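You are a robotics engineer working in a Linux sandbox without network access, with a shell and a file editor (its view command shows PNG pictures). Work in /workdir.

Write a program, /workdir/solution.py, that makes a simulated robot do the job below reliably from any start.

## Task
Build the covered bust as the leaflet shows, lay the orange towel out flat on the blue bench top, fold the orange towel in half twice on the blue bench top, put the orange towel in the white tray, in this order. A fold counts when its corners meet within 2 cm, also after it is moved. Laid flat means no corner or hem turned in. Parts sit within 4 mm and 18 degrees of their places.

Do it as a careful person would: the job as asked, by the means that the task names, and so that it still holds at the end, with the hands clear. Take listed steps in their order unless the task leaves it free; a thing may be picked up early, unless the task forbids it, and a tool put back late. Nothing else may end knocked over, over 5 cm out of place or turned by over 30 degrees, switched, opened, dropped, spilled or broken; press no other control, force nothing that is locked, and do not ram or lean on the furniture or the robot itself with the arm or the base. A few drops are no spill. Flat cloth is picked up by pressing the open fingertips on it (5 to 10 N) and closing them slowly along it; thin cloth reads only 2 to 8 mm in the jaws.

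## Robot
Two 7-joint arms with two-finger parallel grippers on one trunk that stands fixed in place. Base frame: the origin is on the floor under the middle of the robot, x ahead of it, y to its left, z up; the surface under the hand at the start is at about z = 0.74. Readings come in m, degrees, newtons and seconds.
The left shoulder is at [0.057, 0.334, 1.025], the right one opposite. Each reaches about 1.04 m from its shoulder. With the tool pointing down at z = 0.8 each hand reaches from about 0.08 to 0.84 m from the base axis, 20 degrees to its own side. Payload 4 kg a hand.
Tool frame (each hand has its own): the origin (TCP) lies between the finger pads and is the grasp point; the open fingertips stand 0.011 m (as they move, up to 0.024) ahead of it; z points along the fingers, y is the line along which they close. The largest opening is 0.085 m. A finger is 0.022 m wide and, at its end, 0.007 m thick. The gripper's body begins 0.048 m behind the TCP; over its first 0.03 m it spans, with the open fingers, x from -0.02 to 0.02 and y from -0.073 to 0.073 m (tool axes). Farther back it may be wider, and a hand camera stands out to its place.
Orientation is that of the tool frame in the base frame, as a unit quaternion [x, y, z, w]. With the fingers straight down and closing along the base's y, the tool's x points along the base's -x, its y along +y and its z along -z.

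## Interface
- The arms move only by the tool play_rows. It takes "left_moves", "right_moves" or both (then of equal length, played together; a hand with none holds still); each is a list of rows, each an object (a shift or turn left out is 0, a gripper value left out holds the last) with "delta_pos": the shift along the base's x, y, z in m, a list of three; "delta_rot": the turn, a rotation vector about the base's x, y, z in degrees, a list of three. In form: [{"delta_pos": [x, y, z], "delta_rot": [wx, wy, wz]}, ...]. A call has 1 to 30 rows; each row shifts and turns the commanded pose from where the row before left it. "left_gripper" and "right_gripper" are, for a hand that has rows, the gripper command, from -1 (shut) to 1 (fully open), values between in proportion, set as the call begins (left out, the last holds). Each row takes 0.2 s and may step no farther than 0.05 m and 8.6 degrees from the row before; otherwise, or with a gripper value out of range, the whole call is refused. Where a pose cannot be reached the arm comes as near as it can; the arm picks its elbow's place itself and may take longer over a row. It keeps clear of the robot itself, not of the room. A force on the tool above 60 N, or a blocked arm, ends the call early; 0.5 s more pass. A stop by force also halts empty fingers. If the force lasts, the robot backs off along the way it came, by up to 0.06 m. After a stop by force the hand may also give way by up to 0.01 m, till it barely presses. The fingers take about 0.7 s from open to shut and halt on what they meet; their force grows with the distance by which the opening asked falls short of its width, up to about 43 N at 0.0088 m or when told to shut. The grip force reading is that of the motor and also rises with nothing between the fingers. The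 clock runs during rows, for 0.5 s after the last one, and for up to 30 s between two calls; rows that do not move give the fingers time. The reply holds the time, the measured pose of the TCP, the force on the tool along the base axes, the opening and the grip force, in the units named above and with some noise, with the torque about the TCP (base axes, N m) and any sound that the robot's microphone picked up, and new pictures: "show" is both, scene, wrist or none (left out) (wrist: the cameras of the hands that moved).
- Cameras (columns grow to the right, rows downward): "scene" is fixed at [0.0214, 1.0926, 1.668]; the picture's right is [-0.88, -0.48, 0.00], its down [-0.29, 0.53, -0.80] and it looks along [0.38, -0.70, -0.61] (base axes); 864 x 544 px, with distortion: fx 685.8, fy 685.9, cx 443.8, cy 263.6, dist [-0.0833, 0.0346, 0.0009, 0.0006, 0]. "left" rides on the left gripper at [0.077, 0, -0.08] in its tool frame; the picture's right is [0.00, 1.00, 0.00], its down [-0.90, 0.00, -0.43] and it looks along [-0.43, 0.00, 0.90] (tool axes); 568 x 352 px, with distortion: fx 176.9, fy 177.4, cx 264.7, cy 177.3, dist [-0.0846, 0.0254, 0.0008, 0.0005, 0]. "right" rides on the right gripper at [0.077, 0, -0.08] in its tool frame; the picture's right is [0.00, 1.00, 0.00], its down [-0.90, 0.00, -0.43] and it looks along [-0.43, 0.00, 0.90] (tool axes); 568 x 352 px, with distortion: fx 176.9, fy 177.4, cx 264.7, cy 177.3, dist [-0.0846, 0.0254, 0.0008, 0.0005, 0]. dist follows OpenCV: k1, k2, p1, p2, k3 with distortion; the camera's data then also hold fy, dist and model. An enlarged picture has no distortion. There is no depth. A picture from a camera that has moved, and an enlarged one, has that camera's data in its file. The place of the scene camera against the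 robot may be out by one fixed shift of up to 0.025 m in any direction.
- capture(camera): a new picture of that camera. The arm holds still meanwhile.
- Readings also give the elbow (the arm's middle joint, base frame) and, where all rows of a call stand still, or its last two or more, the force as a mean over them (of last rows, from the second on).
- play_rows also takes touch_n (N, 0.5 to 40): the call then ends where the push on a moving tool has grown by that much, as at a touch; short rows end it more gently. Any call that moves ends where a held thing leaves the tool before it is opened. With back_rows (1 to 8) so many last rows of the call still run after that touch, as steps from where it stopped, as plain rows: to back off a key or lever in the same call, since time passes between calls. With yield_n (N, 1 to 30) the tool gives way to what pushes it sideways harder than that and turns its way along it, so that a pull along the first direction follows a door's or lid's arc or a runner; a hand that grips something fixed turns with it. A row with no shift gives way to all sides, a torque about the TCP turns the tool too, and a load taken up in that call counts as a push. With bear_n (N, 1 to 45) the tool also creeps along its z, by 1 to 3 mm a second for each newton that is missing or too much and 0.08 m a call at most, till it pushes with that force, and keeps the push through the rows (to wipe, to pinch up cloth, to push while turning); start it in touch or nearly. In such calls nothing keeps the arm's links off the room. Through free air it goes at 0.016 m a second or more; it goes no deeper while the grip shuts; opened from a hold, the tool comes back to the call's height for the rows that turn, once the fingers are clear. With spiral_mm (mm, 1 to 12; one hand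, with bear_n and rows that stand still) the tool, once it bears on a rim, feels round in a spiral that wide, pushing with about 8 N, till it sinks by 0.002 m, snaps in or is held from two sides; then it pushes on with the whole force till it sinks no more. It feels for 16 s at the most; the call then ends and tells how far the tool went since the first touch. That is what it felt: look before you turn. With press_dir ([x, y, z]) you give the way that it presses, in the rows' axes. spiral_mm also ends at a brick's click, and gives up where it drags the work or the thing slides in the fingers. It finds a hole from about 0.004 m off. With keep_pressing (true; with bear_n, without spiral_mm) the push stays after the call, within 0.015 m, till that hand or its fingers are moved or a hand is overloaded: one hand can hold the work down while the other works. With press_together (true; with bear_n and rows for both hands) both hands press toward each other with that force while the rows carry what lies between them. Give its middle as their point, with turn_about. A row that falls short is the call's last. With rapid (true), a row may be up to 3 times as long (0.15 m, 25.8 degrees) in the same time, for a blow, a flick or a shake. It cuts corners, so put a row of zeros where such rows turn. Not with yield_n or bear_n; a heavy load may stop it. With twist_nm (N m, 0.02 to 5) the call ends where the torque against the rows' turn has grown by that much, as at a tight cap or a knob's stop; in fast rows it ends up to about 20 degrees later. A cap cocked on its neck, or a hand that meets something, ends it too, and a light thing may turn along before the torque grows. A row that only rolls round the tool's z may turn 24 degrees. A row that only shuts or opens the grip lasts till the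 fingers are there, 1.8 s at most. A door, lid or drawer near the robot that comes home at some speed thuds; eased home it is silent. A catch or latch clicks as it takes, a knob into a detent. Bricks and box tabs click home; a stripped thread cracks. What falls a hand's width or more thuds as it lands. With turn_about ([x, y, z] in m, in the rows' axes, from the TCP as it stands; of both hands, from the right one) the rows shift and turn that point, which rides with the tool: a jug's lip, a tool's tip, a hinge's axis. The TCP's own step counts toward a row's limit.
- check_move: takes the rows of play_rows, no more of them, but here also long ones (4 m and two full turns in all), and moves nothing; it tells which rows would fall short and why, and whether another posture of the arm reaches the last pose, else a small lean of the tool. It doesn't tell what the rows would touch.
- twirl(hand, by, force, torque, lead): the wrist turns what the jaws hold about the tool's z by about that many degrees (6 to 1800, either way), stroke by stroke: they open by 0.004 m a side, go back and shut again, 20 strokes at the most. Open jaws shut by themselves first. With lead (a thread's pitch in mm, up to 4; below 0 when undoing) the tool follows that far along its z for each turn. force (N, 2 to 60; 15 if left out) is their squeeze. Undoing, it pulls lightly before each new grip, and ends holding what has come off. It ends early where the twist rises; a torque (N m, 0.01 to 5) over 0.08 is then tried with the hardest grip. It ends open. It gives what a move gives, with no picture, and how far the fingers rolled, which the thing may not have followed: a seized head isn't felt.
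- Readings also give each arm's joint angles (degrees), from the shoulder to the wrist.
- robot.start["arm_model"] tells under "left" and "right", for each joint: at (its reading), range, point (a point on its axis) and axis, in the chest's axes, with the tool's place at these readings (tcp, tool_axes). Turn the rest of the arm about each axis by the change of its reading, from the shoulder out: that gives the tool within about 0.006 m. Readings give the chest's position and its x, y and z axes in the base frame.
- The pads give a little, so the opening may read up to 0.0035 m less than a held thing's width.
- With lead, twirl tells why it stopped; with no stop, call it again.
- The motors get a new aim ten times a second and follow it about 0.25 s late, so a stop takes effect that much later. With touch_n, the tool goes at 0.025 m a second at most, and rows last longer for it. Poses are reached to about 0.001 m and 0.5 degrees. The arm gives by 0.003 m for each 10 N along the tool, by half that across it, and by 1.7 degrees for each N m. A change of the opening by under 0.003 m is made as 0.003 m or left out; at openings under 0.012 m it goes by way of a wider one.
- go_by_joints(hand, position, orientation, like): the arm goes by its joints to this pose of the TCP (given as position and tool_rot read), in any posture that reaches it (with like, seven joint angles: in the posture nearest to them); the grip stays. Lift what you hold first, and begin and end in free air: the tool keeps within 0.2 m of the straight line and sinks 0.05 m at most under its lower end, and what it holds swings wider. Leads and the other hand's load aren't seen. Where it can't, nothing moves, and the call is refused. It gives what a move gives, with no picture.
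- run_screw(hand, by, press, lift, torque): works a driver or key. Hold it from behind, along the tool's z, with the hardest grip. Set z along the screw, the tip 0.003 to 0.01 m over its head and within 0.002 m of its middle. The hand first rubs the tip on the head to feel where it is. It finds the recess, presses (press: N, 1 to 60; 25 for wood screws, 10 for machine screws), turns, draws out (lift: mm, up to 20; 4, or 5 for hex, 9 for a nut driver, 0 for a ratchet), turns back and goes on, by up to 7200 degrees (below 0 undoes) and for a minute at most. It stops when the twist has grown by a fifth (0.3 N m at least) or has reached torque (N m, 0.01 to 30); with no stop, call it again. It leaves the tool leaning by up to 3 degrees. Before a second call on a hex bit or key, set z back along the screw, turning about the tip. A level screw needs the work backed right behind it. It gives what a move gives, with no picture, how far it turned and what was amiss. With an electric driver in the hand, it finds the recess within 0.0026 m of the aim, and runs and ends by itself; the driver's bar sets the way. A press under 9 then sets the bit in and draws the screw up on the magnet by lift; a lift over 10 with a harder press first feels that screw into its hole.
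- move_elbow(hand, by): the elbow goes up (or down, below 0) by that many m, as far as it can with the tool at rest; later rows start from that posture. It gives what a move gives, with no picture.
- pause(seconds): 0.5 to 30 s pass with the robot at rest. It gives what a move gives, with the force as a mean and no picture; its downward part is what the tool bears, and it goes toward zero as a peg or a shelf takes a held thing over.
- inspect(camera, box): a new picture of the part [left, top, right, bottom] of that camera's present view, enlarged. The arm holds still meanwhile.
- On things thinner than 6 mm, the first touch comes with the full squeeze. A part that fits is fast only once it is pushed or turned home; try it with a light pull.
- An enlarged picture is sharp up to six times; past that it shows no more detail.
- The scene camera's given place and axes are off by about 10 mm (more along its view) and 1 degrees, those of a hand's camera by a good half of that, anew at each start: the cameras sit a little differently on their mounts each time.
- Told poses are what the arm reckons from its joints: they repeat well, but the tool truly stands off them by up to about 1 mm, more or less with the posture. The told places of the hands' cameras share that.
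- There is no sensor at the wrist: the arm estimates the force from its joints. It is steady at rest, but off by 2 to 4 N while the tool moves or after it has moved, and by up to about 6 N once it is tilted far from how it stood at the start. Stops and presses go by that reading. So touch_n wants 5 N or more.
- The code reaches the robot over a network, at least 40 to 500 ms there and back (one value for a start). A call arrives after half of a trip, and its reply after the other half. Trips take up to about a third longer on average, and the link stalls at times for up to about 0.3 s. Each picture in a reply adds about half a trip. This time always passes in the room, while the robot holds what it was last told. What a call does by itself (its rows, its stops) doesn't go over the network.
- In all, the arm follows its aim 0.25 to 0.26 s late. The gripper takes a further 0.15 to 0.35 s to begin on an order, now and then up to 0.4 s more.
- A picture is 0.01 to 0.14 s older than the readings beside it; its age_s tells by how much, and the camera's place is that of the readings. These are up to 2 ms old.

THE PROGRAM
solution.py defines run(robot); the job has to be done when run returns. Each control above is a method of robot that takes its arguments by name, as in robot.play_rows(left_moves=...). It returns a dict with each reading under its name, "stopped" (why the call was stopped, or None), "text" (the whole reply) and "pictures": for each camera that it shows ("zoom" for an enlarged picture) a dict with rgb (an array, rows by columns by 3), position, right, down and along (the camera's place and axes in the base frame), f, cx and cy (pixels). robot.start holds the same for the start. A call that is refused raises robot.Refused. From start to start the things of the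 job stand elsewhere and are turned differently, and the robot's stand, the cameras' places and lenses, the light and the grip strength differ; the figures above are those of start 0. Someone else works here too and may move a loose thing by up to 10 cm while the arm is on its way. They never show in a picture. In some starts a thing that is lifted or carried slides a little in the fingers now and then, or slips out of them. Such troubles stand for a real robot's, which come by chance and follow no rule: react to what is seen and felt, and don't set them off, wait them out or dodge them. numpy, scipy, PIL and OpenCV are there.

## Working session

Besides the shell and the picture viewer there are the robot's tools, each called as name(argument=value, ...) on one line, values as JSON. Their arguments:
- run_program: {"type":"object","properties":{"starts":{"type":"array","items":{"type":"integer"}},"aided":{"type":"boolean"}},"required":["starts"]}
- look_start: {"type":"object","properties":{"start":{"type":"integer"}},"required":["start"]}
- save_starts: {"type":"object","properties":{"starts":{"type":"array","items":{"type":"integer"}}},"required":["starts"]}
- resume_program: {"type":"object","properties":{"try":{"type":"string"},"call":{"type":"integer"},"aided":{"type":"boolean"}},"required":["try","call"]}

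Start 0 reads:
time_s: 0.0
left_position: [0.4552, 0.2968, 1.0855]
left_tool_rot: [0.002, 1.0, 0.0, 0.0]
left_force: [0.0, 0.0, 0.0]
left_torque: [0.0, 0.0, 0.0]
left_width: 0.0851
left_finger_force: 0.1
left_joint angles: [-37.7, 20.9, -60.8, 84.6, 18.2, 85.1, 157.1]
left_elbow: [0.1691, 0.425, 1.42]
right_position: [0.4461, -0.1126, 1.0796]
right_tool_rot: [0.001, 1.0, 0.0, 0.0]
right_force: [0.0, 0.0, 0.0]
right_torque: [0.0, 0.0, 0.0]
right_width: 0.0851
right_finger_force: 0.1
right_joint angles: [12.1, 20.1, -25.3, 77.7, 8.5, 84.0, 143.0]
right_elbow: [0.2001, -0.3062, 1.4211]
chest position: [-0.0001, 0.0, 1.0246]
chest axes: [[1.0, -0.0002, 0.0], [0.0002, 1.0, 0.0], [0.0, 0.0, 1.0]]
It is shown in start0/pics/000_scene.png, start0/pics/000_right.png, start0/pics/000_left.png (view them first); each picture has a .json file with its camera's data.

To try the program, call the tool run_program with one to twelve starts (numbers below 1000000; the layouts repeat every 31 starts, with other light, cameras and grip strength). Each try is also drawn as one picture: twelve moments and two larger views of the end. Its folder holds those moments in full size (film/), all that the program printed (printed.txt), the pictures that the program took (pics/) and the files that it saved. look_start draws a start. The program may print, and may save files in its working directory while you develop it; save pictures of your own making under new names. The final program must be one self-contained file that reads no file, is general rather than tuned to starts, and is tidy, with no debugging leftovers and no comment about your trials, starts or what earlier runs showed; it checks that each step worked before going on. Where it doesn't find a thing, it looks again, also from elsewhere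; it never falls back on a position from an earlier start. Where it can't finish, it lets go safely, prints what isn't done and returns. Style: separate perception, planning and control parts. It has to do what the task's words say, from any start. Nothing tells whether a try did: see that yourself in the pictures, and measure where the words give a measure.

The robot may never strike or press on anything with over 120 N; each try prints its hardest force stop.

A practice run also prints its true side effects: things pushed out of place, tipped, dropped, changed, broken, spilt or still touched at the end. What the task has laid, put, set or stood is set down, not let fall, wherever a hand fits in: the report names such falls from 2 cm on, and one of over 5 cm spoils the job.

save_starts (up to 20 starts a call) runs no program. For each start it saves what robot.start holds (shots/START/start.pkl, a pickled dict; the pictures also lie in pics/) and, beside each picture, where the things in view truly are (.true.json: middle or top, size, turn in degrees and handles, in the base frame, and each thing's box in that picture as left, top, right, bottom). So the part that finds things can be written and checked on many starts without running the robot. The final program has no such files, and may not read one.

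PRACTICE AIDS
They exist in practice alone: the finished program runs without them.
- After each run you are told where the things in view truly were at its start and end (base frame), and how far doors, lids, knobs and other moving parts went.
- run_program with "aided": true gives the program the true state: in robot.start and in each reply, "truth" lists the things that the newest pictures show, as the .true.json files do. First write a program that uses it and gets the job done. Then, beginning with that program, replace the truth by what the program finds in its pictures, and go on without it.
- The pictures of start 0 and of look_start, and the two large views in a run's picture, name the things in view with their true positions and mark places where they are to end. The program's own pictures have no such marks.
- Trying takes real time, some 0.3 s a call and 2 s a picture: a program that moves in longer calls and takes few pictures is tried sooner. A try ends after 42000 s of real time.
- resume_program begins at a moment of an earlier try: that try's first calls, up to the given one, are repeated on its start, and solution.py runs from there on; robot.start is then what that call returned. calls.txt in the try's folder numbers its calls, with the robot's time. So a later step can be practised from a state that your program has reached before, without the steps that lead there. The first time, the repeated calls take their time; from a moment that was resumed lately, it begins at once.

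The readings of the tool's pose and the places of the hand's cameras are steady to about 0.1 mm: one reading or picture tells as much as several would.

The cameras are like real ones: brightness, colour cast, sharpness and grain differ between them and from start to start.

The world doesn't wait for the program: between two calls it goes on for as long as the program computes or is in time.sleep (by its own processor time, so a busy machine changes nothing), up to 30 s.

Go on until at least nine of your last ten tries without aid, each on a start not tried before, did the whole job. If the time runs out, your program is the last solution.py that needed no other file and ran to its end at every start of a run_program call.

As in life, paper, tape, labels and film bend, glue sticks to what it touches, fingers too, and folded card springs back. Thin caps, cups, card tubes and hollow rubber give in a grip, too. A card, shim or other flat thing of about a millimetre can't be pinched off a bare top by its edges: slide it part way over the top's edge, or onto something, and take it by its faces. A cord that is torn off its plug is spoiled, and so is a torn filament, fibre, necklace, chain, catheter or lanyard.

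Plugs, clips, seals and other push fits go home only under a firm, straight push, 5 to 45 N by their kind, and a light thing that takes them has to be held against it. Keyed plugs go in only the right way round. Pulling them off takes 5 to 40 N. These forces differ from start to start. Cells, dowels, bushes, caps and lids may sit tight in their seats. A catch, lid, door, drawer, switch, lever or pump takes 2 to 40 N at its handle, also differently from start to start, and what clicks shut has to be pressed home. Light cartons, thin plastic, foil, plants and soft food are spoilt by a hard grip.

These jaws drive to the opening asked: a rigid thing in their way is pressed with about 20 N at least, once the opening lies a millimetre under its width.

```bash
cd /workdir; ls -laR . | head -50; cat start0/pics/*.json; nproc; free -g; python3 -c "import cv2, numpy, scipy; print(cv2.__version__, numpy.__version__, scipy.__version__)"; python3 --version; pip list 2>/dev/null
```

```text
.:
total 16
drwxr-xr-x  4 agent agent 4096 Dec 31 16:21 .
drwxr-xr-x 22 root  root  4096 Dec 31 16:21 ..
drwxr-xr-x  2 agent agent 4096 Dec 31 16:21 pics
drwxr-xr-x  3 agent agent 4096 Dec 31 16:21 start0

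./pics:
total 8
drwxr-xr-x 2 agent agent 4096 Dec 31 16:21 .
drwxr-xr-x 4 agent agent 4096 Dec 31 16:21 ..

./start0:
total 12
drwxr-xr-x 3 agent agent 4096 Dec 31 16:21 .
drwxr-xr-x 4 agent agent 4096 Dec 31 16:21 ..
drwxr-xr-x 2 agent agent 4096 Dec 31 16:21 pics

./start0/pics:
total 1348
drwxr-xr-x 2 agent agent   4096 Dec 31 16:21 .
drwxr-xr-x 3 agent agent   4096 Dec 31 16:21 ..
-rw-r--r-- 1 agent agent    270 Jan  1  1970 000_left.json
-rw-r--r-- 1 agent agent 308886 Jan  1  1970 000_left.png
-rw-r--r-- 1 agent agent    273 Jan  1  1970 000_right.json
-rw-r--r-- 1 agent agent 310695 Jan  1  1970 000_right.png
-rw-r--r-- 1 agent agent    275 Jan  1  1970 000_scene.json
-rw-r--r-- 1 agent agent 735477 Jan  1  1970 000_scene.png
{"position": [0.378, 0.298, 1.1655], "right": [0.0026, 1.0, 0.0017], "down": [0.9026, -0.003, 0.4304], "along": [0.4304, 0.0004, -0.9026], "f": 176.9, "cx": 264.7, "cy": 177.3, "fy": 177.4, "dist": [-0.0846, 0.0254, 0.0008, 0.0005, 0], "model": "radial", "age_s": 0.053}{"position": [0.3692, -0.113, 1.1593], "right": [0.0005, 1.0, 0.0011], "down": [0.9028, -0.0009, 0.4301], "along": [0.4301, 0.0007, -0.9028], "f": 176.9, "cx": 264.7, "cy": 177.3, "fy": 177.4, "dist": [-0.0846, 0.0254, 0.0008, 0.0005, 0], "model": "radial", "age_s": 0.036}{"position": [0.0214, 1.0926, 1.668], "right": [-0.8767, -0.481, 0.0], "down": [-0.2911, 0.5306, -0.7961], "along": [0.3829, -0.6979, -0.6052], "f": 685.8, "cx": 443.8, "cy": 263.6, "fy": 685.9, "dist": [-0.0833, 0.0346, 0.0009, 0.0006, 0], "model": "radial", "age_s": 0.065}2
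               total        used        free      shared  buff/cache   available
Mem:               3           0           3           0           0           3
Swap:              0           0           0
4.12.0 2.3.5 1.16.1
Python 3.13.15
```

View /workdir/start0/pics/000_scene.png

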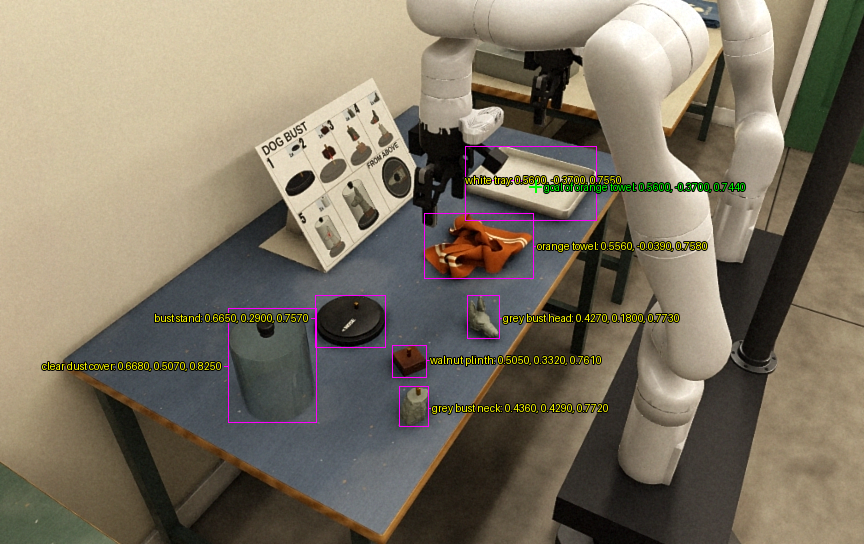

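View /workdir/start0/pics/000_right.png

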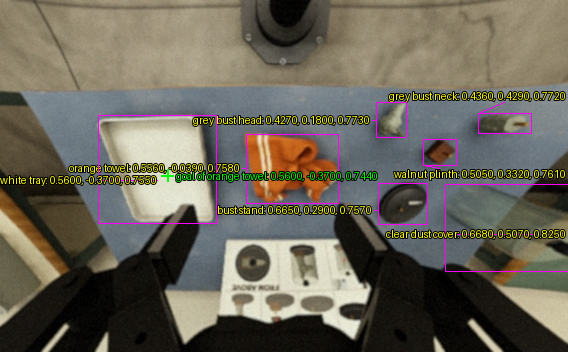

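View /workdir/start0/pics/000_left.png

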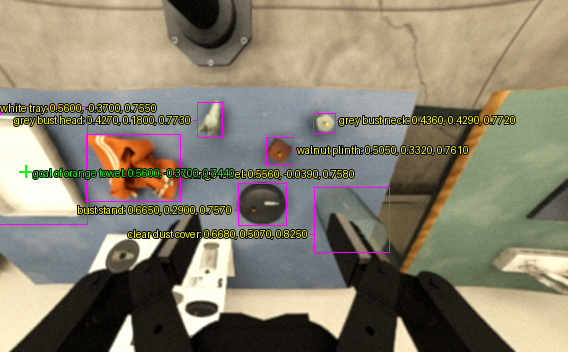

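save_starts(starts=[0,1,2,3,4,5,6,7,8,9,10,11,12,13,14,15,16,17,18,19])

```text
shots/0: start.pkl, pics/000_scene.true.json, pics/000_right.true.json, pics/000_left.true.json
shots/1: start.pkl, pics/000_scene.true.json, pics/000_right.true.json, pics/000_left.true.json
shots/2: start.pkl, pics/000_scene.true.json, pics/000_right.true.json, pics/000_left.true.json
shots/3: start.pkl, pics/000_scene.true.json, pics/000_right.true.json, pics/000_left.true.json
shots/4: start.pkl, pics/000_scene.true.json, pics/000_right.true.json, pics/000_left.true.json
shots/5: start.pkl, pics/000_scene.true.json, pics/000_right.true.json, pics/000_left.true.json
shots/6: start.pkl, pics/000_scene.true.json, pics/000_right.true.json, pics/000_left.true.json
shots/7: start.pkl, pics/000_scene.true.json, pics/000_right.true.json, pics/000_left.true.json
shots/8: start.pkl, pics/000_scene.true.json, pics/000_right.true.json, pics/000_left.true.json
shots/9: start.pkl, pics/000_scene.true.json, pics/000_right.true.json, pics/000_left.true.json
shots/10: start.pkl, pics/000_scene.true.json, pics/000_right.true.json, pics/000_left.true.json
shots/11: start.pkl, pics/000_scene.true.json, pics/000_right.true.json, pics/000_left.true.json
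shots/12: start.pkl, pics/000_scene.true.json, pics/000_right.true.json, pics/000_left.true.json
shots/13: start.pkl, pics/000_scene.true.json, pics/000_right.true.json, pics/000_left.true.json
shots/14: start.pkl, pics/000_scene.true.json, pics/000_right.true.json, pics/000_left.true.json
shots/15: start.pkl, pics/000_scene.true.json, pics/000_right.true.json, pics/000_left.true.json
shots/16: start.pkl, pics/000_scene.true.json, pics/000_right.true.json, pics/000_left.true.json
shots/17: start.pkl, pics/000_scene.true.json, pics/000_right.true.json, pics/000_left.true.json
shots/18: start.pkl, pics/000_scene.true.json, pics/000_right.true.json, pics/000_left.true.json
shots/19: start.pkl, pics/000_scene.true.json, pics/000_right.true.json, pics/000_left.true.json
```

look_start(start=1)

```text
time_s: 0.0
left_position: [0.517, 0.167, 1.0115]
left_tool_rot: [0.0, 1.0, 0.0, 0.0]
left_force: [0.0, 0.0, 0.0]
left_torque: [0.0, 0.0, 0.0]
left_width: 0.0853
left_finger_force: 0.0
left_joint angles: [-5.0, 31.4, -41.4, 78.7, 20.7, 77.6, 143.4]
left_elbow: [0.274, 0.3559, 1.386]
right_position: [0.4998, -0.2124, 1.0131]
right_tool_rot: [0.0, 1.0, 0.0, -0.001]
right_force: [0.0, 0.0, 0.0]
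right_torque: [0.0, 0.0, 0.0]
right_width: 0.0853
right_finger_force: 0.1
right_joint angles: [-18.3, 31.2, -54.3, 84.3, 25.5, 77.6, 142.5]
right_elbow: [0.2598, -0.405, 1.3879]
chest position: [0.0001, -0.0002, 1.0248]
chest axes: [[1.0, -0.0002, 0.0], [0.0002, 1.0, 0.0], [0.0, 0.0, 1.0]]
pictures: runs/002_start1/pics/000_scene.png, runs/002_start1/pics/000_right.png, runs/002_start1/pics/000_left.png
```

```bash
cd /workdir; ls; ls shots shots/0 shots/0/pics runs; cat shots/0/pics/000_scene.true.json; python3 -c "
import pickle
d=pickle.load(open('shots/0/start.pkl','rb'))
for k,v in d.items():
    if k=='pictures':
        for c,p in v.items(): print(c,{a:(b if a!='rgb' else b.shape) for a,b in p.items()})
    else: print(k,':',v)
"
```

```text
pics
runs
shots
start0
runs:
002_start1

shots:
0
1
10
11
12
13
14
15
16
17
18
19
2
3
4
5
6
7
8
9

shots/0:
pics
start.pkl

shots/0/pics:
000_left.json
000_left.png
000_left.true.json
000_right.json
000_right.png
000_right.true.json
000_scene.json
000_scene.png
000_scene.true.json
{"time_s": 0.0, "things": [{"name": "walnut plinth", "centre": [0.505, 0.332, 0.761], "size": [0.046, 0.046, 0.042], "yaw": -121.0, "tilt": 0, "foot_top_z": [0.74, 0.782], "box": [392, 345, 426, 377]}, {"name": "grey bust neck", "centre": [0.436, 0.429, 0.772], "size": [0.052, 0.038, 0.064], "yaw": 59.0, "tilt": 0, "foot_top_z": [0.74, 0.804], "box": [399, 386, 428, 426]}, {"name": "grey bust head", "centre": [0.427, 0.18, 0.773], "size": [0.077, 0.041, 0.065], "yaw": -22.0, "tilt": 0, "foot_top_z": [0.74, 0.805], "box": [467, 295, 499, 338]}, {"name": "clear dust cover", "centre": [0.668, 0.507, 0.825], "size": [0.129, 0.129, 0.17], "yaw": 28.0, "tilt": 0, "foot_top_z": [0.74, 0.91], "box": [228, 308, 316, 422]}, {"name": "orange towel", "centre":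 [0.556, -0.039, 0.758], "corners": [[0.645, 0.035, 0.761], [0.541, 0.066, 0.746], [0.465, -0.155, 0.741], [0.613, -0.136, 0.756]], "top_z": 0.792, "own_corners": [[0.532, 0.002, 0.741], [0.645, 0.035, 0.761], [0.614, -0.051, 0.775], [0.482, -0.156, 0.741]], "lies_open": 0.3, "box": [424, 213, 533, 278]}, {"name": "blue bench top", "top": [0.72, 0.0, 0.74], "size": [1.28, 0.7], "yaw": -90.0}, {"name": "white tray", "top": [0.56, -0.37, 0.744], "size": [0.216, 0.266], "yaw": -90.0}, {"name": "bust stand", "centre": [0.665, 0.29, 0.757], "size": [0.136, 0.136, 0.034], "yaw": -90.0, "tilt": 0, "foot_top_z": [0.74, 0.774], "box": [315, 295, 385, 347]}, {"name": "white tray", "centre": [0.56, -0.37, 0.755], "size": [0.23, 0.28, 0.03], "yaw": -90.0, "tilt": 0, "foot_top_z": [0.74, 0.77], "box": [465, 146, 596, 220]}]}stopped : None
text : time_s: 0.0
left_position: [0.4552, 0.2968, 1.0855]
left_tool_rot: [0.002, 1.0, 0.0, 0.0]
left_force: [0.0, 0.0, 0.0]
left_torque: [0.0, 0.0, 0.0]
left_width: 0.0851
left_finger_force: 0.1
left_joint angles: [-37.7, 20.9, -60.8, 84.6, 18.2, 85.1, 157.1]
left_elbow: [0.1691, 0.425, 1.42]
right_position: [0.4461, -0.1126, 1.0796]
right_tool_rot: [0.001, 1.0, 0.0, 0.0]
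right_force: [0.0, 0.0, 0.0]
right_torque: [0.0, 0.0, 0.0]
right_width: 0.0851
right_finger_force: 0.1
right_joint angles: [12.1, 20.1, -25.3, 77.7, 8.5, 84.0, 143.0]
right_elbow: [0.2001, -0.3062, 1.4211]
chest position: [-0.0001, 0.0, 1.0246]
chest axes: [[1.0, -0.0002, 0.0], [0.0002, 1.0, 0.0], [0.0, 0.0, 1.0]]
time_s : 0.0
left_position : [0.4552, 0.2968, 1.0855]
left_tool_rot : [0.002, 1.0, 0.0, 0.0]
left_force : [0.0, 0.0, 0.0]
left_torque : [0.0, 0.0, 0.0]
left_width : 0.0851
left_finger_force : 0.1
left_joint angles : [-37.7, 20.9, -60.8, 84.6, 18.2, 85.1, 157.1]
left_elbow : [0.1691, 0.425, 1.42]
right_position : [0.4461, -0.1126, 1.0796]
right_tool_rot : [0.001, 1.0, 0.0, 0.0]
right_force : [0.0, 0.0, 0.0]
right_torque : [0.0, 0.0, 0.0]
right_width : 0.0851
right_finger_force : 0.1
right_joint angles : [12.1, 20.1, -25.3, 77.7, 8.5, 84.0, 143.0]
right_elbow : [0.2001, -0.3062, 1.4211]
chest position : [-0.0001, 0.0, 1.0246]
chest axes : [[1.0, -0.0002, 0.0], [0.0002, 1.0, 0.0], [0.0, 0.0, 1.0]]
scene {'position': array([0.0214, 1.0926, 1.668 ]), 'right': array([-0.8767, -0.481 ,  0.    ]), 'down': array([-0.2911,  0.5306, -0.7961]), 'along': array([ 0.3829, -0.6979, -0.6052]), 'f': 685.8, 'cx': 443.8, 'cy': 263.6, 'fy': 685.9, 'dist': array([-0.0833,  0.0346,  0.0009,  0.0006,  0.    ]), 'model': 'radial', 'age_s': 0.065, 'rgb': (544, 864, 3)}
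right {'position': array([ 0.3692, -0.113 ,  1.1593]), 'right': array([5.0e-04, 1.0e+00, 1.1e-03]), 'down': array([ 9.028e-01, -9.000e-04,  4.301e-01]), 'along': array([ 4.301e-01,  7.000e-04, -9.028e-01]), 'f': 176.9, 'cx': 264.7, 'cy': 177.3, 'fy': 177.4, 'dist': array([-0.0846,  0.0254,  0.0008,  0.0005,  0.    ]), 'model': 'radial', 'age_s': 0.036, 'rgb': (352, 568, 3)}
left {'position': array([0.378 , 0.298 , 1.1655]), 'right': array([0.0026, 1.    , 0.0017]), 'down': array([ 0.9026, -0.003 ,  0.4304]), 'along': array([ 4.304e-01,  4.000e-04, -9.026e-01]), 'f': 176.9, 'cx': 264.7, 'cy': 177.3, 'fy': 177.4, 'dist': array([-0.0846,  0.0254,  0.0008,  0.0005,  0.    ]), 'model': 'radial', 'age_s': 0.053, 'rgb': (352, 568, 3)}
arm_model : {'left': {'at': [-37.67, 20.87, -60.8, 84.58, 18.23, 85.13, 157.09], 'range': [[-175.0, 175.0], [-126.0, 126.0], [-175.0, 175.0], [2.0, 145.0], [-175.0, 175.0], [-117.0, 117.0], [-175.0, 175.0]], 'point': [[0.06, 0.33, -0.1284], [0.0567, 0.3343, 0.0], [0.1121, 0.3851, 0.1966], [0.1692, 0.4253, 0.3951], [0.3581, 0.3383, 0.3795], [0.4552, 0.2968, 0.3705], [0.4552, 0.2968, 0.203]], 'axis': [[0.0, 0.0, -1.0], [-0.6111, 0.7916, 0.0], [0.282, 0.2177, 0.9344], [0.3476, 0.8846, -0.311], [0.9169, -0.3901, -0.0847], [0.3915, 0.9202, 0.0008], [0.0005, 0.0007, -1.0]], 'slides': [False, False, False, False, False, False, False], 'tcp': [0.4553, 0.2969, 0.061], 'tool_axes': [[-1.0, 0.0025, -0.0005], [0.0025, 1.0, 0.0007], [0.0005, 0.0007, -1.0]]}, 'right': {'at': [12.15, 20.1, -25.31, 77.73, 8.49, 84.01, 142.98], 'range': [[-175.0, 175.0], [-126.0, 126.0], [-175.0, 175.0], [2.0, 145.0], [-175.0, 175.0], [-117.0, 117.0], [-175.0, 175.0]], 'point': [[0.06, -0.33, -0.1284], [0.0611, -0.3353, 0.0], [0.1331, -0.3263, 0.1976], [0.2001, -0.306, 0.3961], [0.362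, -0.1762, 0.3753], [0.446, -0.1127, 0.3643], [0.446, -0.1125, 0.1968]], 'axis': [[0.0, 0.0, 1.0], [-0.2104, 0.9776, 0.0], [-0.3359, -0.0723, -0.9391], [-0.5827, 0.7993, 0.1469], [-0.7945, -0.5983, 0.104], [-0.6015, 0.7988, 0.0001], [-0.0001, -0.0003, 1.0]], 'slides': [False, False, False, False, False, False, False], 'tcp': [0.446, -0.1124, 0.0548], 'tool_axes': [[-1.0, 0.0008, -0.0001], [0.0008, 1.0, 0.0003], [0.0001, 0.0003, -1.0]]}}
```

save_starts(starts=[20,21,22,23,24,25,26,27,28,29,30])

```text
shots/20: start.pkl, pics/000_scene.true.json, pics/000_right.true.json, pics/000_left.true.json
shots/21: start.pkl, pics/000_scene.true.json, pics/000_right.true.json, pics/000_left.true.json
shots/22: start.pkl, pics/000_scene.true.json, pics/000_right.true.json, pics/000_left.true.json
shots/23: start.pkl, pics/000_scene.true.json, pics/000_right.true.json, pics/000_left.true.json
shots/24: start.pkl, pics/000_scene.true.json, pics/000_right.true.json, pics/000_left.true.json
shots/25: start.pkl, pics/000_scene.true.json, pics/000_right.true.json, pics/000_left.true.json
shots/26: start.pkl, pics/000_scene.true.json, pics/000_right.true.json, pics/000_left.true.json
shots/27: start.pkl, pics/000_scene.true.json, pics/000_right.true.json, pics/000_left.true.json
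shots/28: start.pkl, pics/000_scene.true.json, pics/000_right.true.json, pics/000_left.true.json
shots/29: start.pkl, pics/000_scene.true.json, pics/000_right.true.json, pics/000_left.true.json
shots/30: start.pkl, pics/000_scene.true.json, pics/000_right.true.json, pics/000_left.true.json
```

View /workdir/runs/002_start1/pics/000_scene.png

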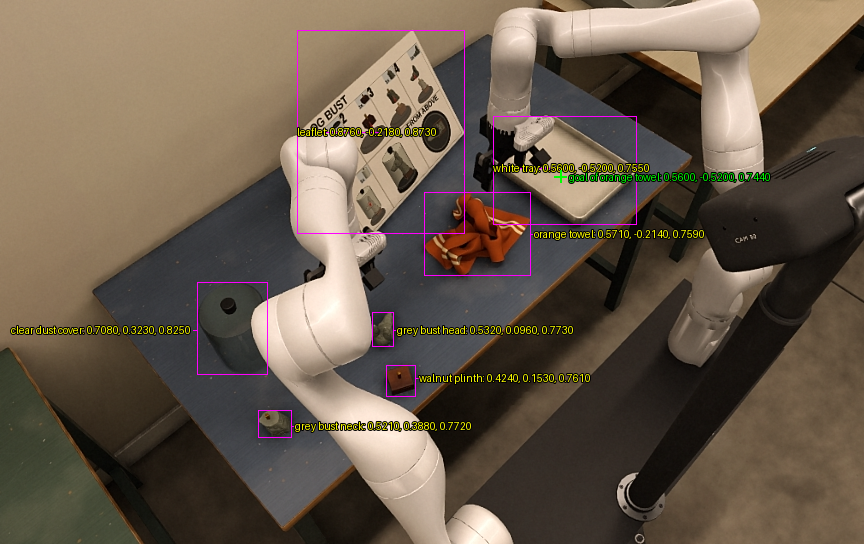

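```bash
cd /workdir; mkdir -p tools view; cat > tools/tab.py <<'E'
import json,pickle,glob,numpy as np
for s in range(31):
    d=pickle.load(open(f'shots/{s}/start.pkl','rb'))
    th={}
    for c in ['scene','left','right']:
        for t in json.load(open(f'shots/{s}/pics/000_{c}.true.json'))['things']:
            th[t['name']+('_top' if 'top' in t else '')]=t
    print('==',s,'cam',d['pictures']['scene']['position'],'L',d['left_position'],'R',d['right_position'], 'f',d['pictures']['scene']['f'],d['pictures']['left']['f'])
    for k in sorted(th):
        t=th[k]
        if k=='white tray_top': continue
        print('   ',k,t.get('centre',t.get('top')),t.get('size'),t.get('yaw'),t.get('tilt'),t.get('lies_open',''))
E
python3 tools/tab.py > view/tab.txt; head -80 view/tab.txt; grep == view/tab.txt
python3 - <<'E'
from PIL import Image
for k in range(0,31,6):
    im=Image.new('RGB',(864*2,544*3))
    for i in range(6):
        if k+i>30: break
        im.paste(Image.open(f'/workdir/shots/{k+i}/pics/000_scene.png'),(864*(i%2),544*(i//2)))
    im.save(f'/workdir/view/m{k}.png')
E
```

```text
== 0 cam [0.0214 1.0926 1.668 ] L [0.4552, 0.2968, 1.0855] R [0.4461, -0.1126, 1.0796] f 685.8 176.9
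    blue bench top_top [0.72, 0.0, 0.74] [1.28, 0.7] -90.0 None 
    bust stand [0.665, 0.29, 0.757] [0.136, 0.136, 0.034] -90.0 0 
    clear dust cover [0.668, 0.507, 0.825] [0.129, 0.129, 0.17] 28.0 0 
    grey bust head [0.427, 0.18, 0.773] [0.077, 0.041, 0.065] -22.0 0 
    grey bust neck [0.436, 0.429, 0.772] [0.052, 0.038, 0.064] 59.0 0 
    orange towel [0.556, -0.039, 0.758] None None None 0.3
    walnut plinth [0.505, 0.332, 0.761] [0.046, 0.046, 0.042] -121.0 0 
    white tray [0.56, -0.37, 0.755] [0.23, 0.28, 0.03] -90.0 0 
== 1 cam [-0.0626  0.4803  2.0002] L [0.517, 0.167, 1.0115] R [0.4998, -0.2124, 1.0131] f 685.8 176.9
    blue bench top_top [0.72, -0.15, 0.74] [1.28, 0.7] -90.0 None 
    bust stand [0.665, 0.14, 0.757] [0.136, 0.136, 0.034] -90.0 0 
    clear dust cover [0.708, 0.323, 0.825] [0.129, 0.129, 0.17] -138.0 0 
    grey bust head [0.532, 0.096, 0.773] [0.077, 0.041, 0.065] 123.0 0 
    grey bust neck [0.521, 0.388, 0.772] [0.052, 0.038, 0.064] -122.0 0 
    leaflet [0.876, -0.218, 0.873] [0.42, 0.193, 0.265] -78.0 0 
    orange towel [0.571, -0.214, 0.759] None None None 0.3
    walnut plinth [0.424, 0.153, 0.761] [0.046, 0.046, 0.042] -116.0 0 
    white tray [0.56, -0.52, 0.755] [0.23, 0.28, 0.03] -90.0 0 
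== 2 cam [ 0.3374 -1.2482  1.5697] L [0.5322, 0.1124, 1.0251] R [0.4895, -0.2367, 1.0082] f 685.8 176.9
    blue bench top_top [0.77, -0.15, 0.74] [1.28, 0.7] -90.0 None 
    bust stand [0.715, 0.14, 0.757] [0.136, 0.136, 0.034] -90.0 0 
    clear dust cover [0.771, 0.335, 0.825] [0.129, 0.129, 0.17] -172.0 0 
    grey bust head [0.544, 0.184, 0.773] [0.077, 0.041, 0.065] 48.0 0 
    grey bust neck [0.482, -0.082, 0.772] [0.052, 0.038, 0.064] -139.0 0 
    orange towel [0.677, -0.173, 0.76] None None None 0.32
    walnut plinth [0.529, 0.041, 0.761] [0.046, 0.046, 0.042] 63.0 0 
    white tray [0.61, -0.52, 0.755] [0.23, 0.28, 0.03] -90.0 0 
== 3 cam [ 0.2577 -0.7871  1.5396] L [0.4796, 0.2561, 1.0398] R [0.4901, -0.2348, 1.0683] f 608.0 176.9
    blue bench top_top [0.72, -0.1, 0.74] [1.28, 0.7] -90.0 None 
    bust stand [0.665, 0.19, 0.757] [0.136, 0.136, 0.034] -90.0 0 
    clear dust cover [0.636, 0.362, 0.825] [0.129, 0.129, 0.17] -97.0 0 
    grey bust head [0.494, 0.187, 0.773] [0.077, 0.041, 0.065] 116.0 0 
    grey bust neck [0.469, 0.294, 0.772] [0.052, 0.038, 0.064] 137.0 0 
    leaflet [0.859, -0.215, 0.873] [0.42, 0.193, 0.265] -96.0 0 
    orange towel [0.568, -0.152, 0.757] None None None 0.34
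    walnut plinth [0.504, 0.395, 0.761] [0.046, 0.046, 0.042] -114.0 0 
    white tray [0.56, -0.47, 0.755] [0.23, 0.28, 0.03] -90.0 0 
== 4 cam [0.3841 0.796  1.5405] L [0.4961, 0.2212, 1.0462] R [0.507, -0.1958, 1.0213] f 552.1 176.9
    blue bench top_top [0.77, -0.05, 0.74] [1.28, 0.7] -90.0 None 
    bust stand [0.715, 0.24, 0.757] [0.136, 0.136, 0.034] -90.0 0 
    clear dust cover [0.729, 0.473, 0.825] [0.129, 0.129, 0.17] -143.0 0 
    grey bust head [0.59, 0.171, 0.773] [0.077, 0.041, 0.065] 95.0 0 
    grey bust neck [0.529, 0.272, 0.772] [0.052, 0.038, 0.064] 62.0 0 
    orange towel [0.665, -0.067, 0.759] None None None 0.31
    walnut plinth [0.52, 0.414, 0.761] [0.046, 0.046, 0.042] 36.0 0 
    white tray [0.61, -0.42, 0.755] [0.23, 0.28, 0.03] -90.0 0 
== 5 cam [ 0.1197 -0.9981  2.305 ] L [0.4855, 0.2416, 1.0502] R [0.5152, -0.173, 1.03] f 685.8 176.9
    blue bench top_top [0.77, -0.05, 0.74] [1.28, 0.7] -90.0 None 
    bust stand [0.715, 0.24, 0.757] [0.136, 0.136, 0.034] -90.0 0 
    clear dust cover [0.644, 0.464, 0.825] [0.129, 0.129, 0.17] -102.0 0 
    grey bust head [0.536, 0.19, 0.773] [0.077, 0.041, 0.065] 81.0 0 
    grey bust neck [0.598, 0.328, 0.772] [0.052, 0.038, 0.064] -34.0 0 
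    leaflet [0.903, -0.102, 0.873] [0.42, 0.193, 0.265] -82.0 0 
    orange towel [0.654, -0.065, 0.758] None None None 0.32
    walnut plinth [0.495, 0.329, 0.761] [0.046, 0.046, 0.042] -165.0 0 
    white tray [0.61, -0.42, 0.755] [0.23, 0.28, 0.03] -90.0 0 
== 6 cam [ 0.3883 -0.7875  1.4605] L [0.4537, 0.2988, 1.0432] R [0.4524, -0.0802, 1.0505] f 502.9 176.9
    blue bench top_top [0.72, 0.0, 0.74] [1.28, 0.7] -90.0 None 
    bust stand [0.665, 0.29, 0.757] [0.136, 0.136, 0.034] -90.0 0 
    clear dust cover [0.74, 0.471, 0.825] [0.129, 0.129, 0.17] 166.0 0 
    grey bust head [0.543, 0.291, 0.773] [0.077, 0.041, 0.065] -93.0 0 
    grey bust neck [0.59, 0.495, 0.772] [0.052, 0.038, 0.064] 21.0 0 
    orange towel [0.669, -0.003, 0.76] None None None 0.3
    walnut plinth [0.42, 0.542, 0.761] [0.046, 0.046, 0.042] -26.0 0 
    white tray [0.56, -0.37, 0.755] [0.23, 0.28, 0.03] -90.0 0 
== 7 cam [ 0.3497 -1.1514  2.1289] L [0.5697, 0.3622, 1.0048] R [0.3748, -0.0312, 1.0193] f 685.8 176.9
    blue bench top_top [0.67, 0.05, 0.74] [1.28, 0.7] -90.0 None 
    bust stand [0.615, 0.34, 0.757] [0.136, 0.136, 0.034] -90.0 0 
    clear dust cover [0.48, 0.551, 0.825] [0.129, 0.129, 0.17] -32.0 0 
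    grey bust head [0.375, 0.281, 0.773] [0.077, 0.041, 0.065] 15.0 0 
    grey bust neck [0.47, 0.124, 0.772] [0.052, 0.038, 0.064] 58.0 0 
    orange towel [0.527, -0.008, 0.758] None None None 0.31
    walnut plinth [0.468, 0.316, 0.761] [0.046, 0.046, 0.042] -23.0 0 
    white tray [0.51, -0.32, 0.755] [0.23, 0.28, 0.03] -90.0 0 
== 8 cam [0.4115 0.8617 1.4085] L [0.4733, 0.2674, 1.0486] R [0.4448, -0.1153, 1.0835] f 597.5 176.9
    blue bench top_top [0.77, 0.0, 0.74] [1.28, 0.7] -90.0 None 
    bust stand [0.715, 0.29, 0.757] [0.136, 0.136, 0.034] -90.0 0 
    clear dust cover [0.707, 0.463, 0.825] [0.129, 0.129, 0.17] 5.0 0 
    grey bust head [0.464, 0.158, 0.773] [0.077, 0.041, 0.065] 123.0 0 
== 0 cam [0.0214 1.0926 1.668 ] L [0.4552, 0.2968, 1.0855] R [0.4461, -0.1126, 1.0796] f 685.8 176.9
== 1 cam [-0.0626  0.4803  2.0002] L [0.517, 0.167, 1.0115] R [0.4998, -0.2124, 1.0131] f 685.8 176.9
== 2 cam [ 0.3374 -1.2482  1.5697] L [0.5322, 0.1124, 1.0251] R [0.4895, -0.2367, 1.0082] f 685.8 176.9
== 3 cam [ 0.2577 -0.7871  1.5396] L [0.4796, 0.2561, 1.0398] R [0.4901, -0.2348, 1.0683] f 608.0 176.9
== 4 cam [0.3841 0.796  1.5405] L [0.4961, 0.2212, 1.0462] R [0.507, -0.1958, 1.0213] f 552.1 176.9
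== 5 cam [ 0.1197 -0.9981  2.305 ] L [0.4855, 0.2416, 1.0502] R [0.5152, -0.173, 1.03] f 685.8 176.9
== 6 cam [ 0.3883 -0.7875  1.4605] L [0.4537, 0.2988, 1.0432] R [0.4524, -0.0802, 1.0505] f 502.9 176.9
== 7 cam [ 0.3497 -1.1514  2.1289] L [0.5697, 0.3622, 1.0048] R [0.3748, -0.0312, 1.0193] f 685.8 176.9
== 8 cam [0.4115 0.8617 1.4085] L [0.4733, 0.2674, 1.0486] R [0.4448, -0.1153, 1.0835] f 597.5 176.9
== 9 cam [-0.0894 -1.75    2.1546] L [0.5106, 0.3228, 1.0073] R [0.4366, -0.1437, 1.047] f 685.8 176.9
== 10 cam [0.038  0.6327 1.9826] L [0.4891, 0.237, 1.0005] R [0.5107, -0.1852, 1.0153] f 639.0 176.9
== 11 cam [ 0.1484 -0.6996  1.5768] L [0.5277, 0.2462, 1.031] R [0.443, -0.1238, 1.0859] f 635.8 176.9
== 12 cam [ 0.2512 -0.71    1.5046] L [0.4477, 0.308, 1.0911] R [0.3728, -0.0516, 1.0563] f 563.1 176.9
== 13 cam [0.0044 1.4318 1.9725] L [0.5199, 0.3681, 1.0394] R [0.535, -0.0953, 0.9955] f 685.8 176.9
== 14 cam [ 0.4286 -0.8859  1.3999] L [0.4877, 0.2398, 1.0321] R [0.433, -0.1545, 1.0541] f 541.8 176.9
== 15 cam [0.448  0.7804 1.4346] L [0.503, 0.2066, 1.0275] R [0.4835, -0.2485, 1.0664] f 533.6 176.9
== 16 cam [ 0.2936 -0.7329  1.6041] L [0.5109, 0.1862, 1.0355] R [0.4954, -0.2236, 1.0215] f 549.8 176.9
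== 17 cam [-0.1372  0.0758  2.153 ] L [0.4475, 0.3076, 1.0636] R [0.4453, -0.114, 1.0567] f 685.8 176.9
== 18 cam [0.5352 0.7352 1.6111] L [0.4838, 0.2471, 1.0525] R [0.4433, -0.1234, 1.0418] f 474.9 176.9
== 19 cam [-0.3222 -1.7005  2.2695] L [0.5053, 0.1999, 1.047] R [0.484, -0.2471, 1.0495] f 685.8 176.9
== 20 cam [ 0.1423 -0.7947  1.4301] L [0.4538, 0.2995, 1.0994] R [0.5091, -0.1906, 1.0476] f 642.7 176.9
== 21 cam [-0.0279  1.0882  2.2532] L [0.4853, 0.2443, 1.038] R [0.4353, -0.1462, 1.0949] f 685.8 176.9
== 22 cam [0.1514 0.9796 2.253 ] L [0.5306, 0.1174, 1.0185] R [0.4931, -0.2288, 1.0118] f 685.8 176.9
== 23 cam [0.0486 0.75   1.9963] L [0.5131, 0.3605, 0.9925] R [0.5132, -0.1782, 1.0015] f 685.8 176.9
== 24 cam [0.0408 1.2131 2.1652] L [0.5425, 0.4573, 1.0197] R [0.4577, -0.0467, 0.997] f 685.8 176.9
== 25 cam [0.3145 0.742  1.4178] L [0.435, 0.1482, 1.1005] R [0.4311, -0.1591, 1.0835] f 548.1 176.9
== 26 cam [ 0.2135 -0.715   1.4688] L [0.5146, 0.3578, 1.049] R [0.5338, -0.1005, 1.0166] f 654.3 176.9
== 27 cam [0.2637 0.6636 1.5664] L [0.4149, 0.1975, 1.0807] R [0.5031, -0.2052, 1.0493] f 484.9 176.9
== 28 cam [ 0.1889 -0.7573  2.0035] L [0.4925, 0.229, 1.0452] R [0.5163, -0.1693, 1.0194] f 678.0 176.9
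== 29 cam [ 0.607  -0.7588  1.6236] L [0.4844, 0.2462, 0.9982] R [0.4808, -0.2544, 1.0645] f 481.7 176.9
== 30 cam [-0.0772 -0.6419  1.9358] L [0.5091, 0.1901, 0.995] R [0.5035, -0.2035, 1.0115] f 685.8 176.9
```

View /workdir/view/m0.png

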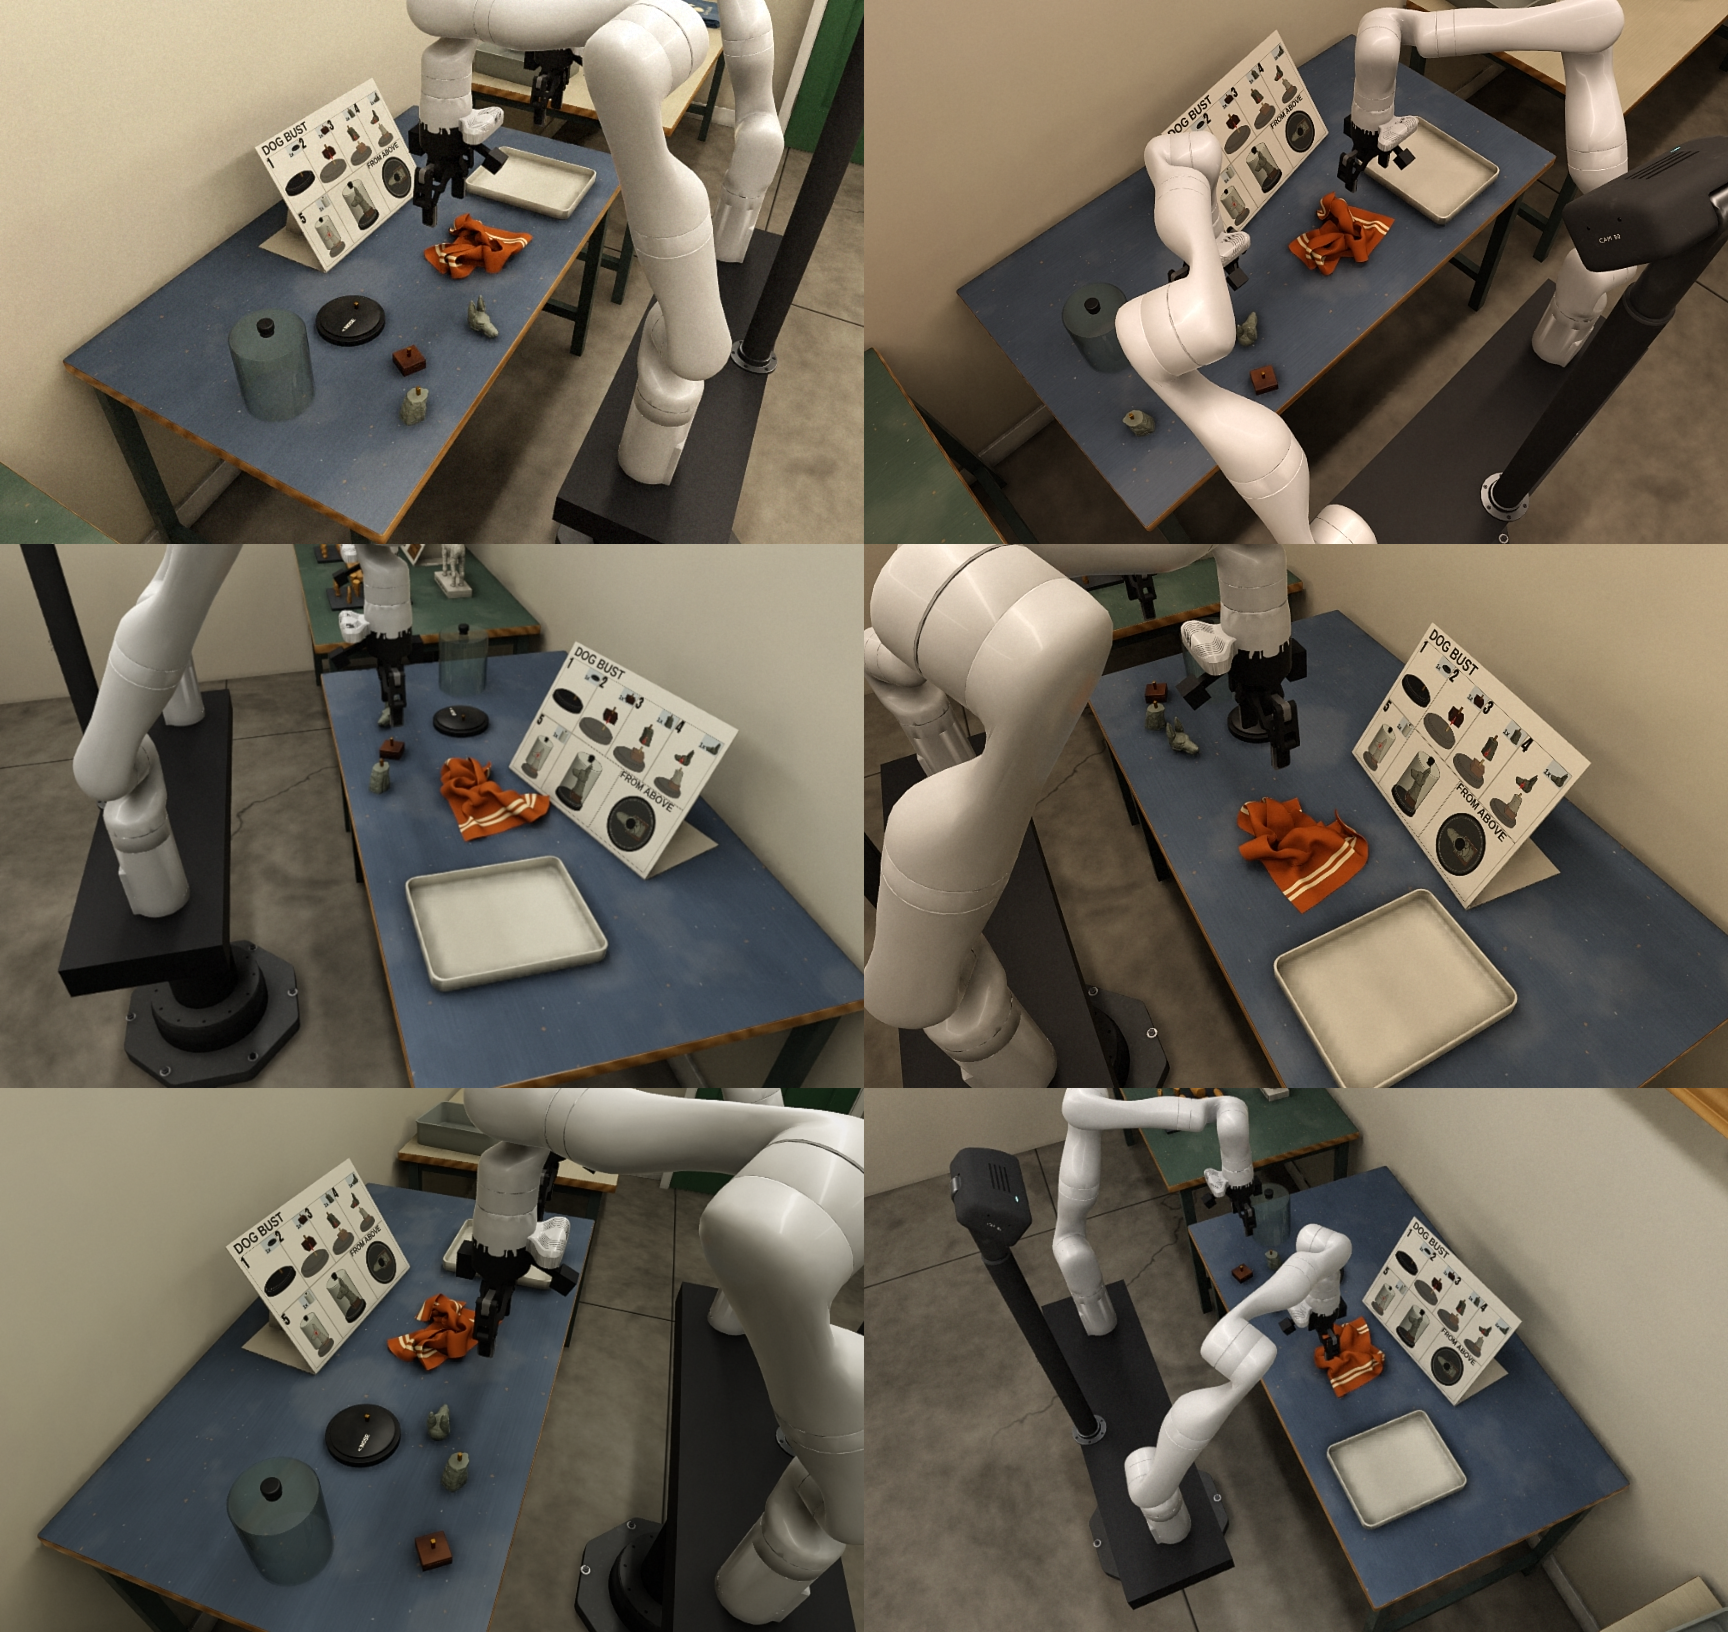

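```bash
cd /workdir; cat > tools/tab2.py <<'E'
import json,pickle,glob,numpy as np
def truth(s):
    th={}
    for c in ['scene','left','right']:
        for t in json.load(open(f'/workdir/shots/{s}/pics/000_{c}.true.json'))['things']:
            th[t['name']+('_top' if 'top' in t else '')]=t
    return th
if __name__=='__main__':
  for s in range(31):
    th=truth(s)
    b=np.array(th['blue bench top_top']['top'])
    o=f'{s:2d} b{b[0]:.2f},{b[1]:+.2f},{b[2]:.2f} '
    for k,n in [('bust stand','st'),('white tray','tr'),('clear dust cover','cv'),('walnut plinth','pl'),('grey bust neck','nk'),('grey bust head','hd'),('orange towel','tw'),('leaflet','lf')]:
        if k in th:
            t=th[k];c=np.array(t['centre'])-b
            o+=f"{n} {c[0]:+.2f},{c[1]:+.2f}"+(f",{t['yaw']:+4.0f}" if n in('st','tr','lf','pl','nk','hd') else '')+'|'
        else: o+=n+' -|'
    print(o)
E
python3 tools/tab2.py
cat > solution.py <<'E'
import numpy as np
def run(robot):
    r=robot.inspect(camera='scene',box=[480,60,750,360])
    print(r['text'])
    print({k:v for k,v in r['pictures']['zoom'].items() if k!='rgb'}, r['pictures']['zoom']['rgb'].shape)
    for b in ([495,85,625,215],[600,130,730,260],[485,160,615,290],[580,230,710,360]):
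        r=robot.inspect(camera='scene',box=b)
E
```

```text
 0 b0.72,+0.00,0.74 st -0.05,+0.29, -90|tr -0.16,-0.37, -90|cv -0.05,+0.51|pl -0.21,+0.33,-121|nk -0.28,+0.43, +59|hd -0.29,+0.18, -22|tw -0.16,-0.04|lf -|
 1 b0.72,-0.15,0.74 st -0.05,+0.29, -90|tr -0.16,-0.37, -90|cv -0.01,+0.47|pl -0.30,+0.30,-116|nk -0.20,+0.54,-122|hd -0.19,+0.25,+123|tw -0.15,-0.06|lf +0.16,-0.07, -78|
 2 b0.77,-0.15,0.74 st -0.06,+0.29, -90|tr -0.16,-0.37, -90|cv +0.00,+0.48|pl -0.24,+0.19, +63|nk -0.29,+0.07,-139|hd -0.23,+0.33, +48|tw -0.09,-0.02|lf -|
 3 b0.72,-0.10,0.74 st -0.05,+0.29, -90|tr -0.16,-0.37, -90|cv -0.08,+0.46|pl -0.22,+0.49,-114|nk -0.25,+0.39,+137|hd -0.23,+0.29,+116|tw -0.15,-0.05|lf +0.14,-0.11, -96|
 4 b0.77,-0.05,0.74 st -0.06,+0.29, -90|tr -0.16,-0.37, -90|cv -0.04,+0.52|pl -0.25,+0.46, +36|nk -0.24,+0.32, +62|hd -0.18,+0.22, +95|tw -0.10,-0.02|lf -|
 5 b0.77,-0.05,0.74 st -0.06,+0.29, -90|tr -0.16,-0.37, -90|cv -0.13,+0.51|pl -0.28,+0.38,-165|nk -0.17,+0.38, -34|hd -0.23,+0.24, +81|tw -0.12,-0.01|lf +0.13,-0.05, -82|
 6 b0.72,+0.00,0.74 st -0.05,+0.29, -90|tr -0.16,-0.37, -90|cv +0.02,+0.47|pl -0.30,+0.54, -26|nk -0.13,+0.49, +21|hd -0.18,+0.29, -93|tw -0.05,-0.00|lf -|
 7 b0.67,+0.05,0.74 st -0.06,+0.29, -90|tr -0.16,-0.37, -90|cv -0.19,+0.50|pl -0.20,+0.27, -23|nk -0.20,+0.07, +58|hd -0.30,+0.23, +15|tw -0.14,-0.06|lf -|
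 8 b0.77,+0.00,0.74 st -0.06,+0.29, -90|tr -|cv -0.06,+0.46|pl -0.26,+0.33,+104|nk -0.17,+0.34,-108|hd -0.31,+0.16,+123|tw -0.14,-0.07|lf -|
 9 b0.77,-0.05,0.74 st -0.06,+0.29, -90|tr -0.16,-0.37, -90|cv -0.04,+0.48|pl -0.22,+0.30,-163|nk -0.17,+0.44, +78|hd -0.20,+0.16, -65|tw -0.14,-0.07|lf -|Traceback (most recent call last):
  File "/workdir/tools/tab2.py", line 11, in <module>
    b=np.array(th['blue bench top_top']['top'])
               ~~^^^^^^^^^^^^^^^^^^^^^^
KeyError: 'blue bench top_top'
```

run_program(starts=[3])

```text
start 3: the program ran to its end; ended at 1 s after 5 calls; force stops 0; side effects: none; picture: runs/004_start3/film.png
truly, at the start (base frame, m): walnut plinth middle [0.504, 0.395, 0.761], turned -114.0 degrees; grey bust neck middle [0.469, 0.294, 0.772], turned 137.0 degrees; grey bust head middle [0.494, 0.187, 0.773], turned 116.0 degrees; clear dust cover middle [0.636, 0.362, 0.825], turned -97.0 degrees; orange towel middle [0.568, -0.152, 0.757], its own corners [[0.524, -0.119, 0.741], [0.623, -0.063, 0.752], [0.652, -0.154, 0.789], [0.509, -0.29, 0.741]], 34% lying open; blue bench top top [0.72, -0.1, 0.74], turned -90.0 degrees; white tray top [0.56, -0.47, 0.744], turned -90.0 degrees; bust stand middle [0.665, 0.19, 0.757], turned -90.0 degrees; white tray middle [0.56, -0.47, 0.755], turned -90.0 degrees; leaflet middle [0.859, -0.215, 0.873], turned -96.0 degrees
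truly, at the end (base frame, m): walnut plinth middle [0.504, 0.395, 0.761], turned -114.0 degrees; grey bust neck middle [0.469, 0.294, 0.772], turned 137.0 degrees; grey bust head middle [0.494, 0.187, 0.773], turned 116.0 degrees; clear dust cover middle [0.636, 0.362, 0.825], turned -97.0 degrees; orange towel middle [0.568, -0.152, 0.757], its own corners [[0.524, -0.119, 0.741], [0.623, -0.063, 0.752], [0.652, -0.154, 0.789], [0.509, -0.29, 0.741]], 34% lying open; blue bench top top [0.72, -0.1, 0.74], turned -90.0 degrees; white tray top [0.56, -0.47, 0.744], turned -90.0 degrees; bust stand middle [0.665, 0.19, 0.757], turned -90.0 degrees; white tray middle [0.56, -0.47, 0.755], turned -90.0 degrees; leaflet middle [0.859, -0.215, 0.873], turned -96.0 degrees
1.77 times; it has an f, cx and cy of its own
{'position': array([ 0.2577, -0.7871,  1.5396]), 'right': array([ 0.8668, -0.4986,  0.    ]), 'down': array([-0.3596, -0.6251, -0.6928]), 'along': array([ 0.3455,  0.6005, -0.7211]), 'f': 1075.1, 'cx': 121.7, 'cy': 370.2, 'age_s': 0.1} (544, 864, 3)
```

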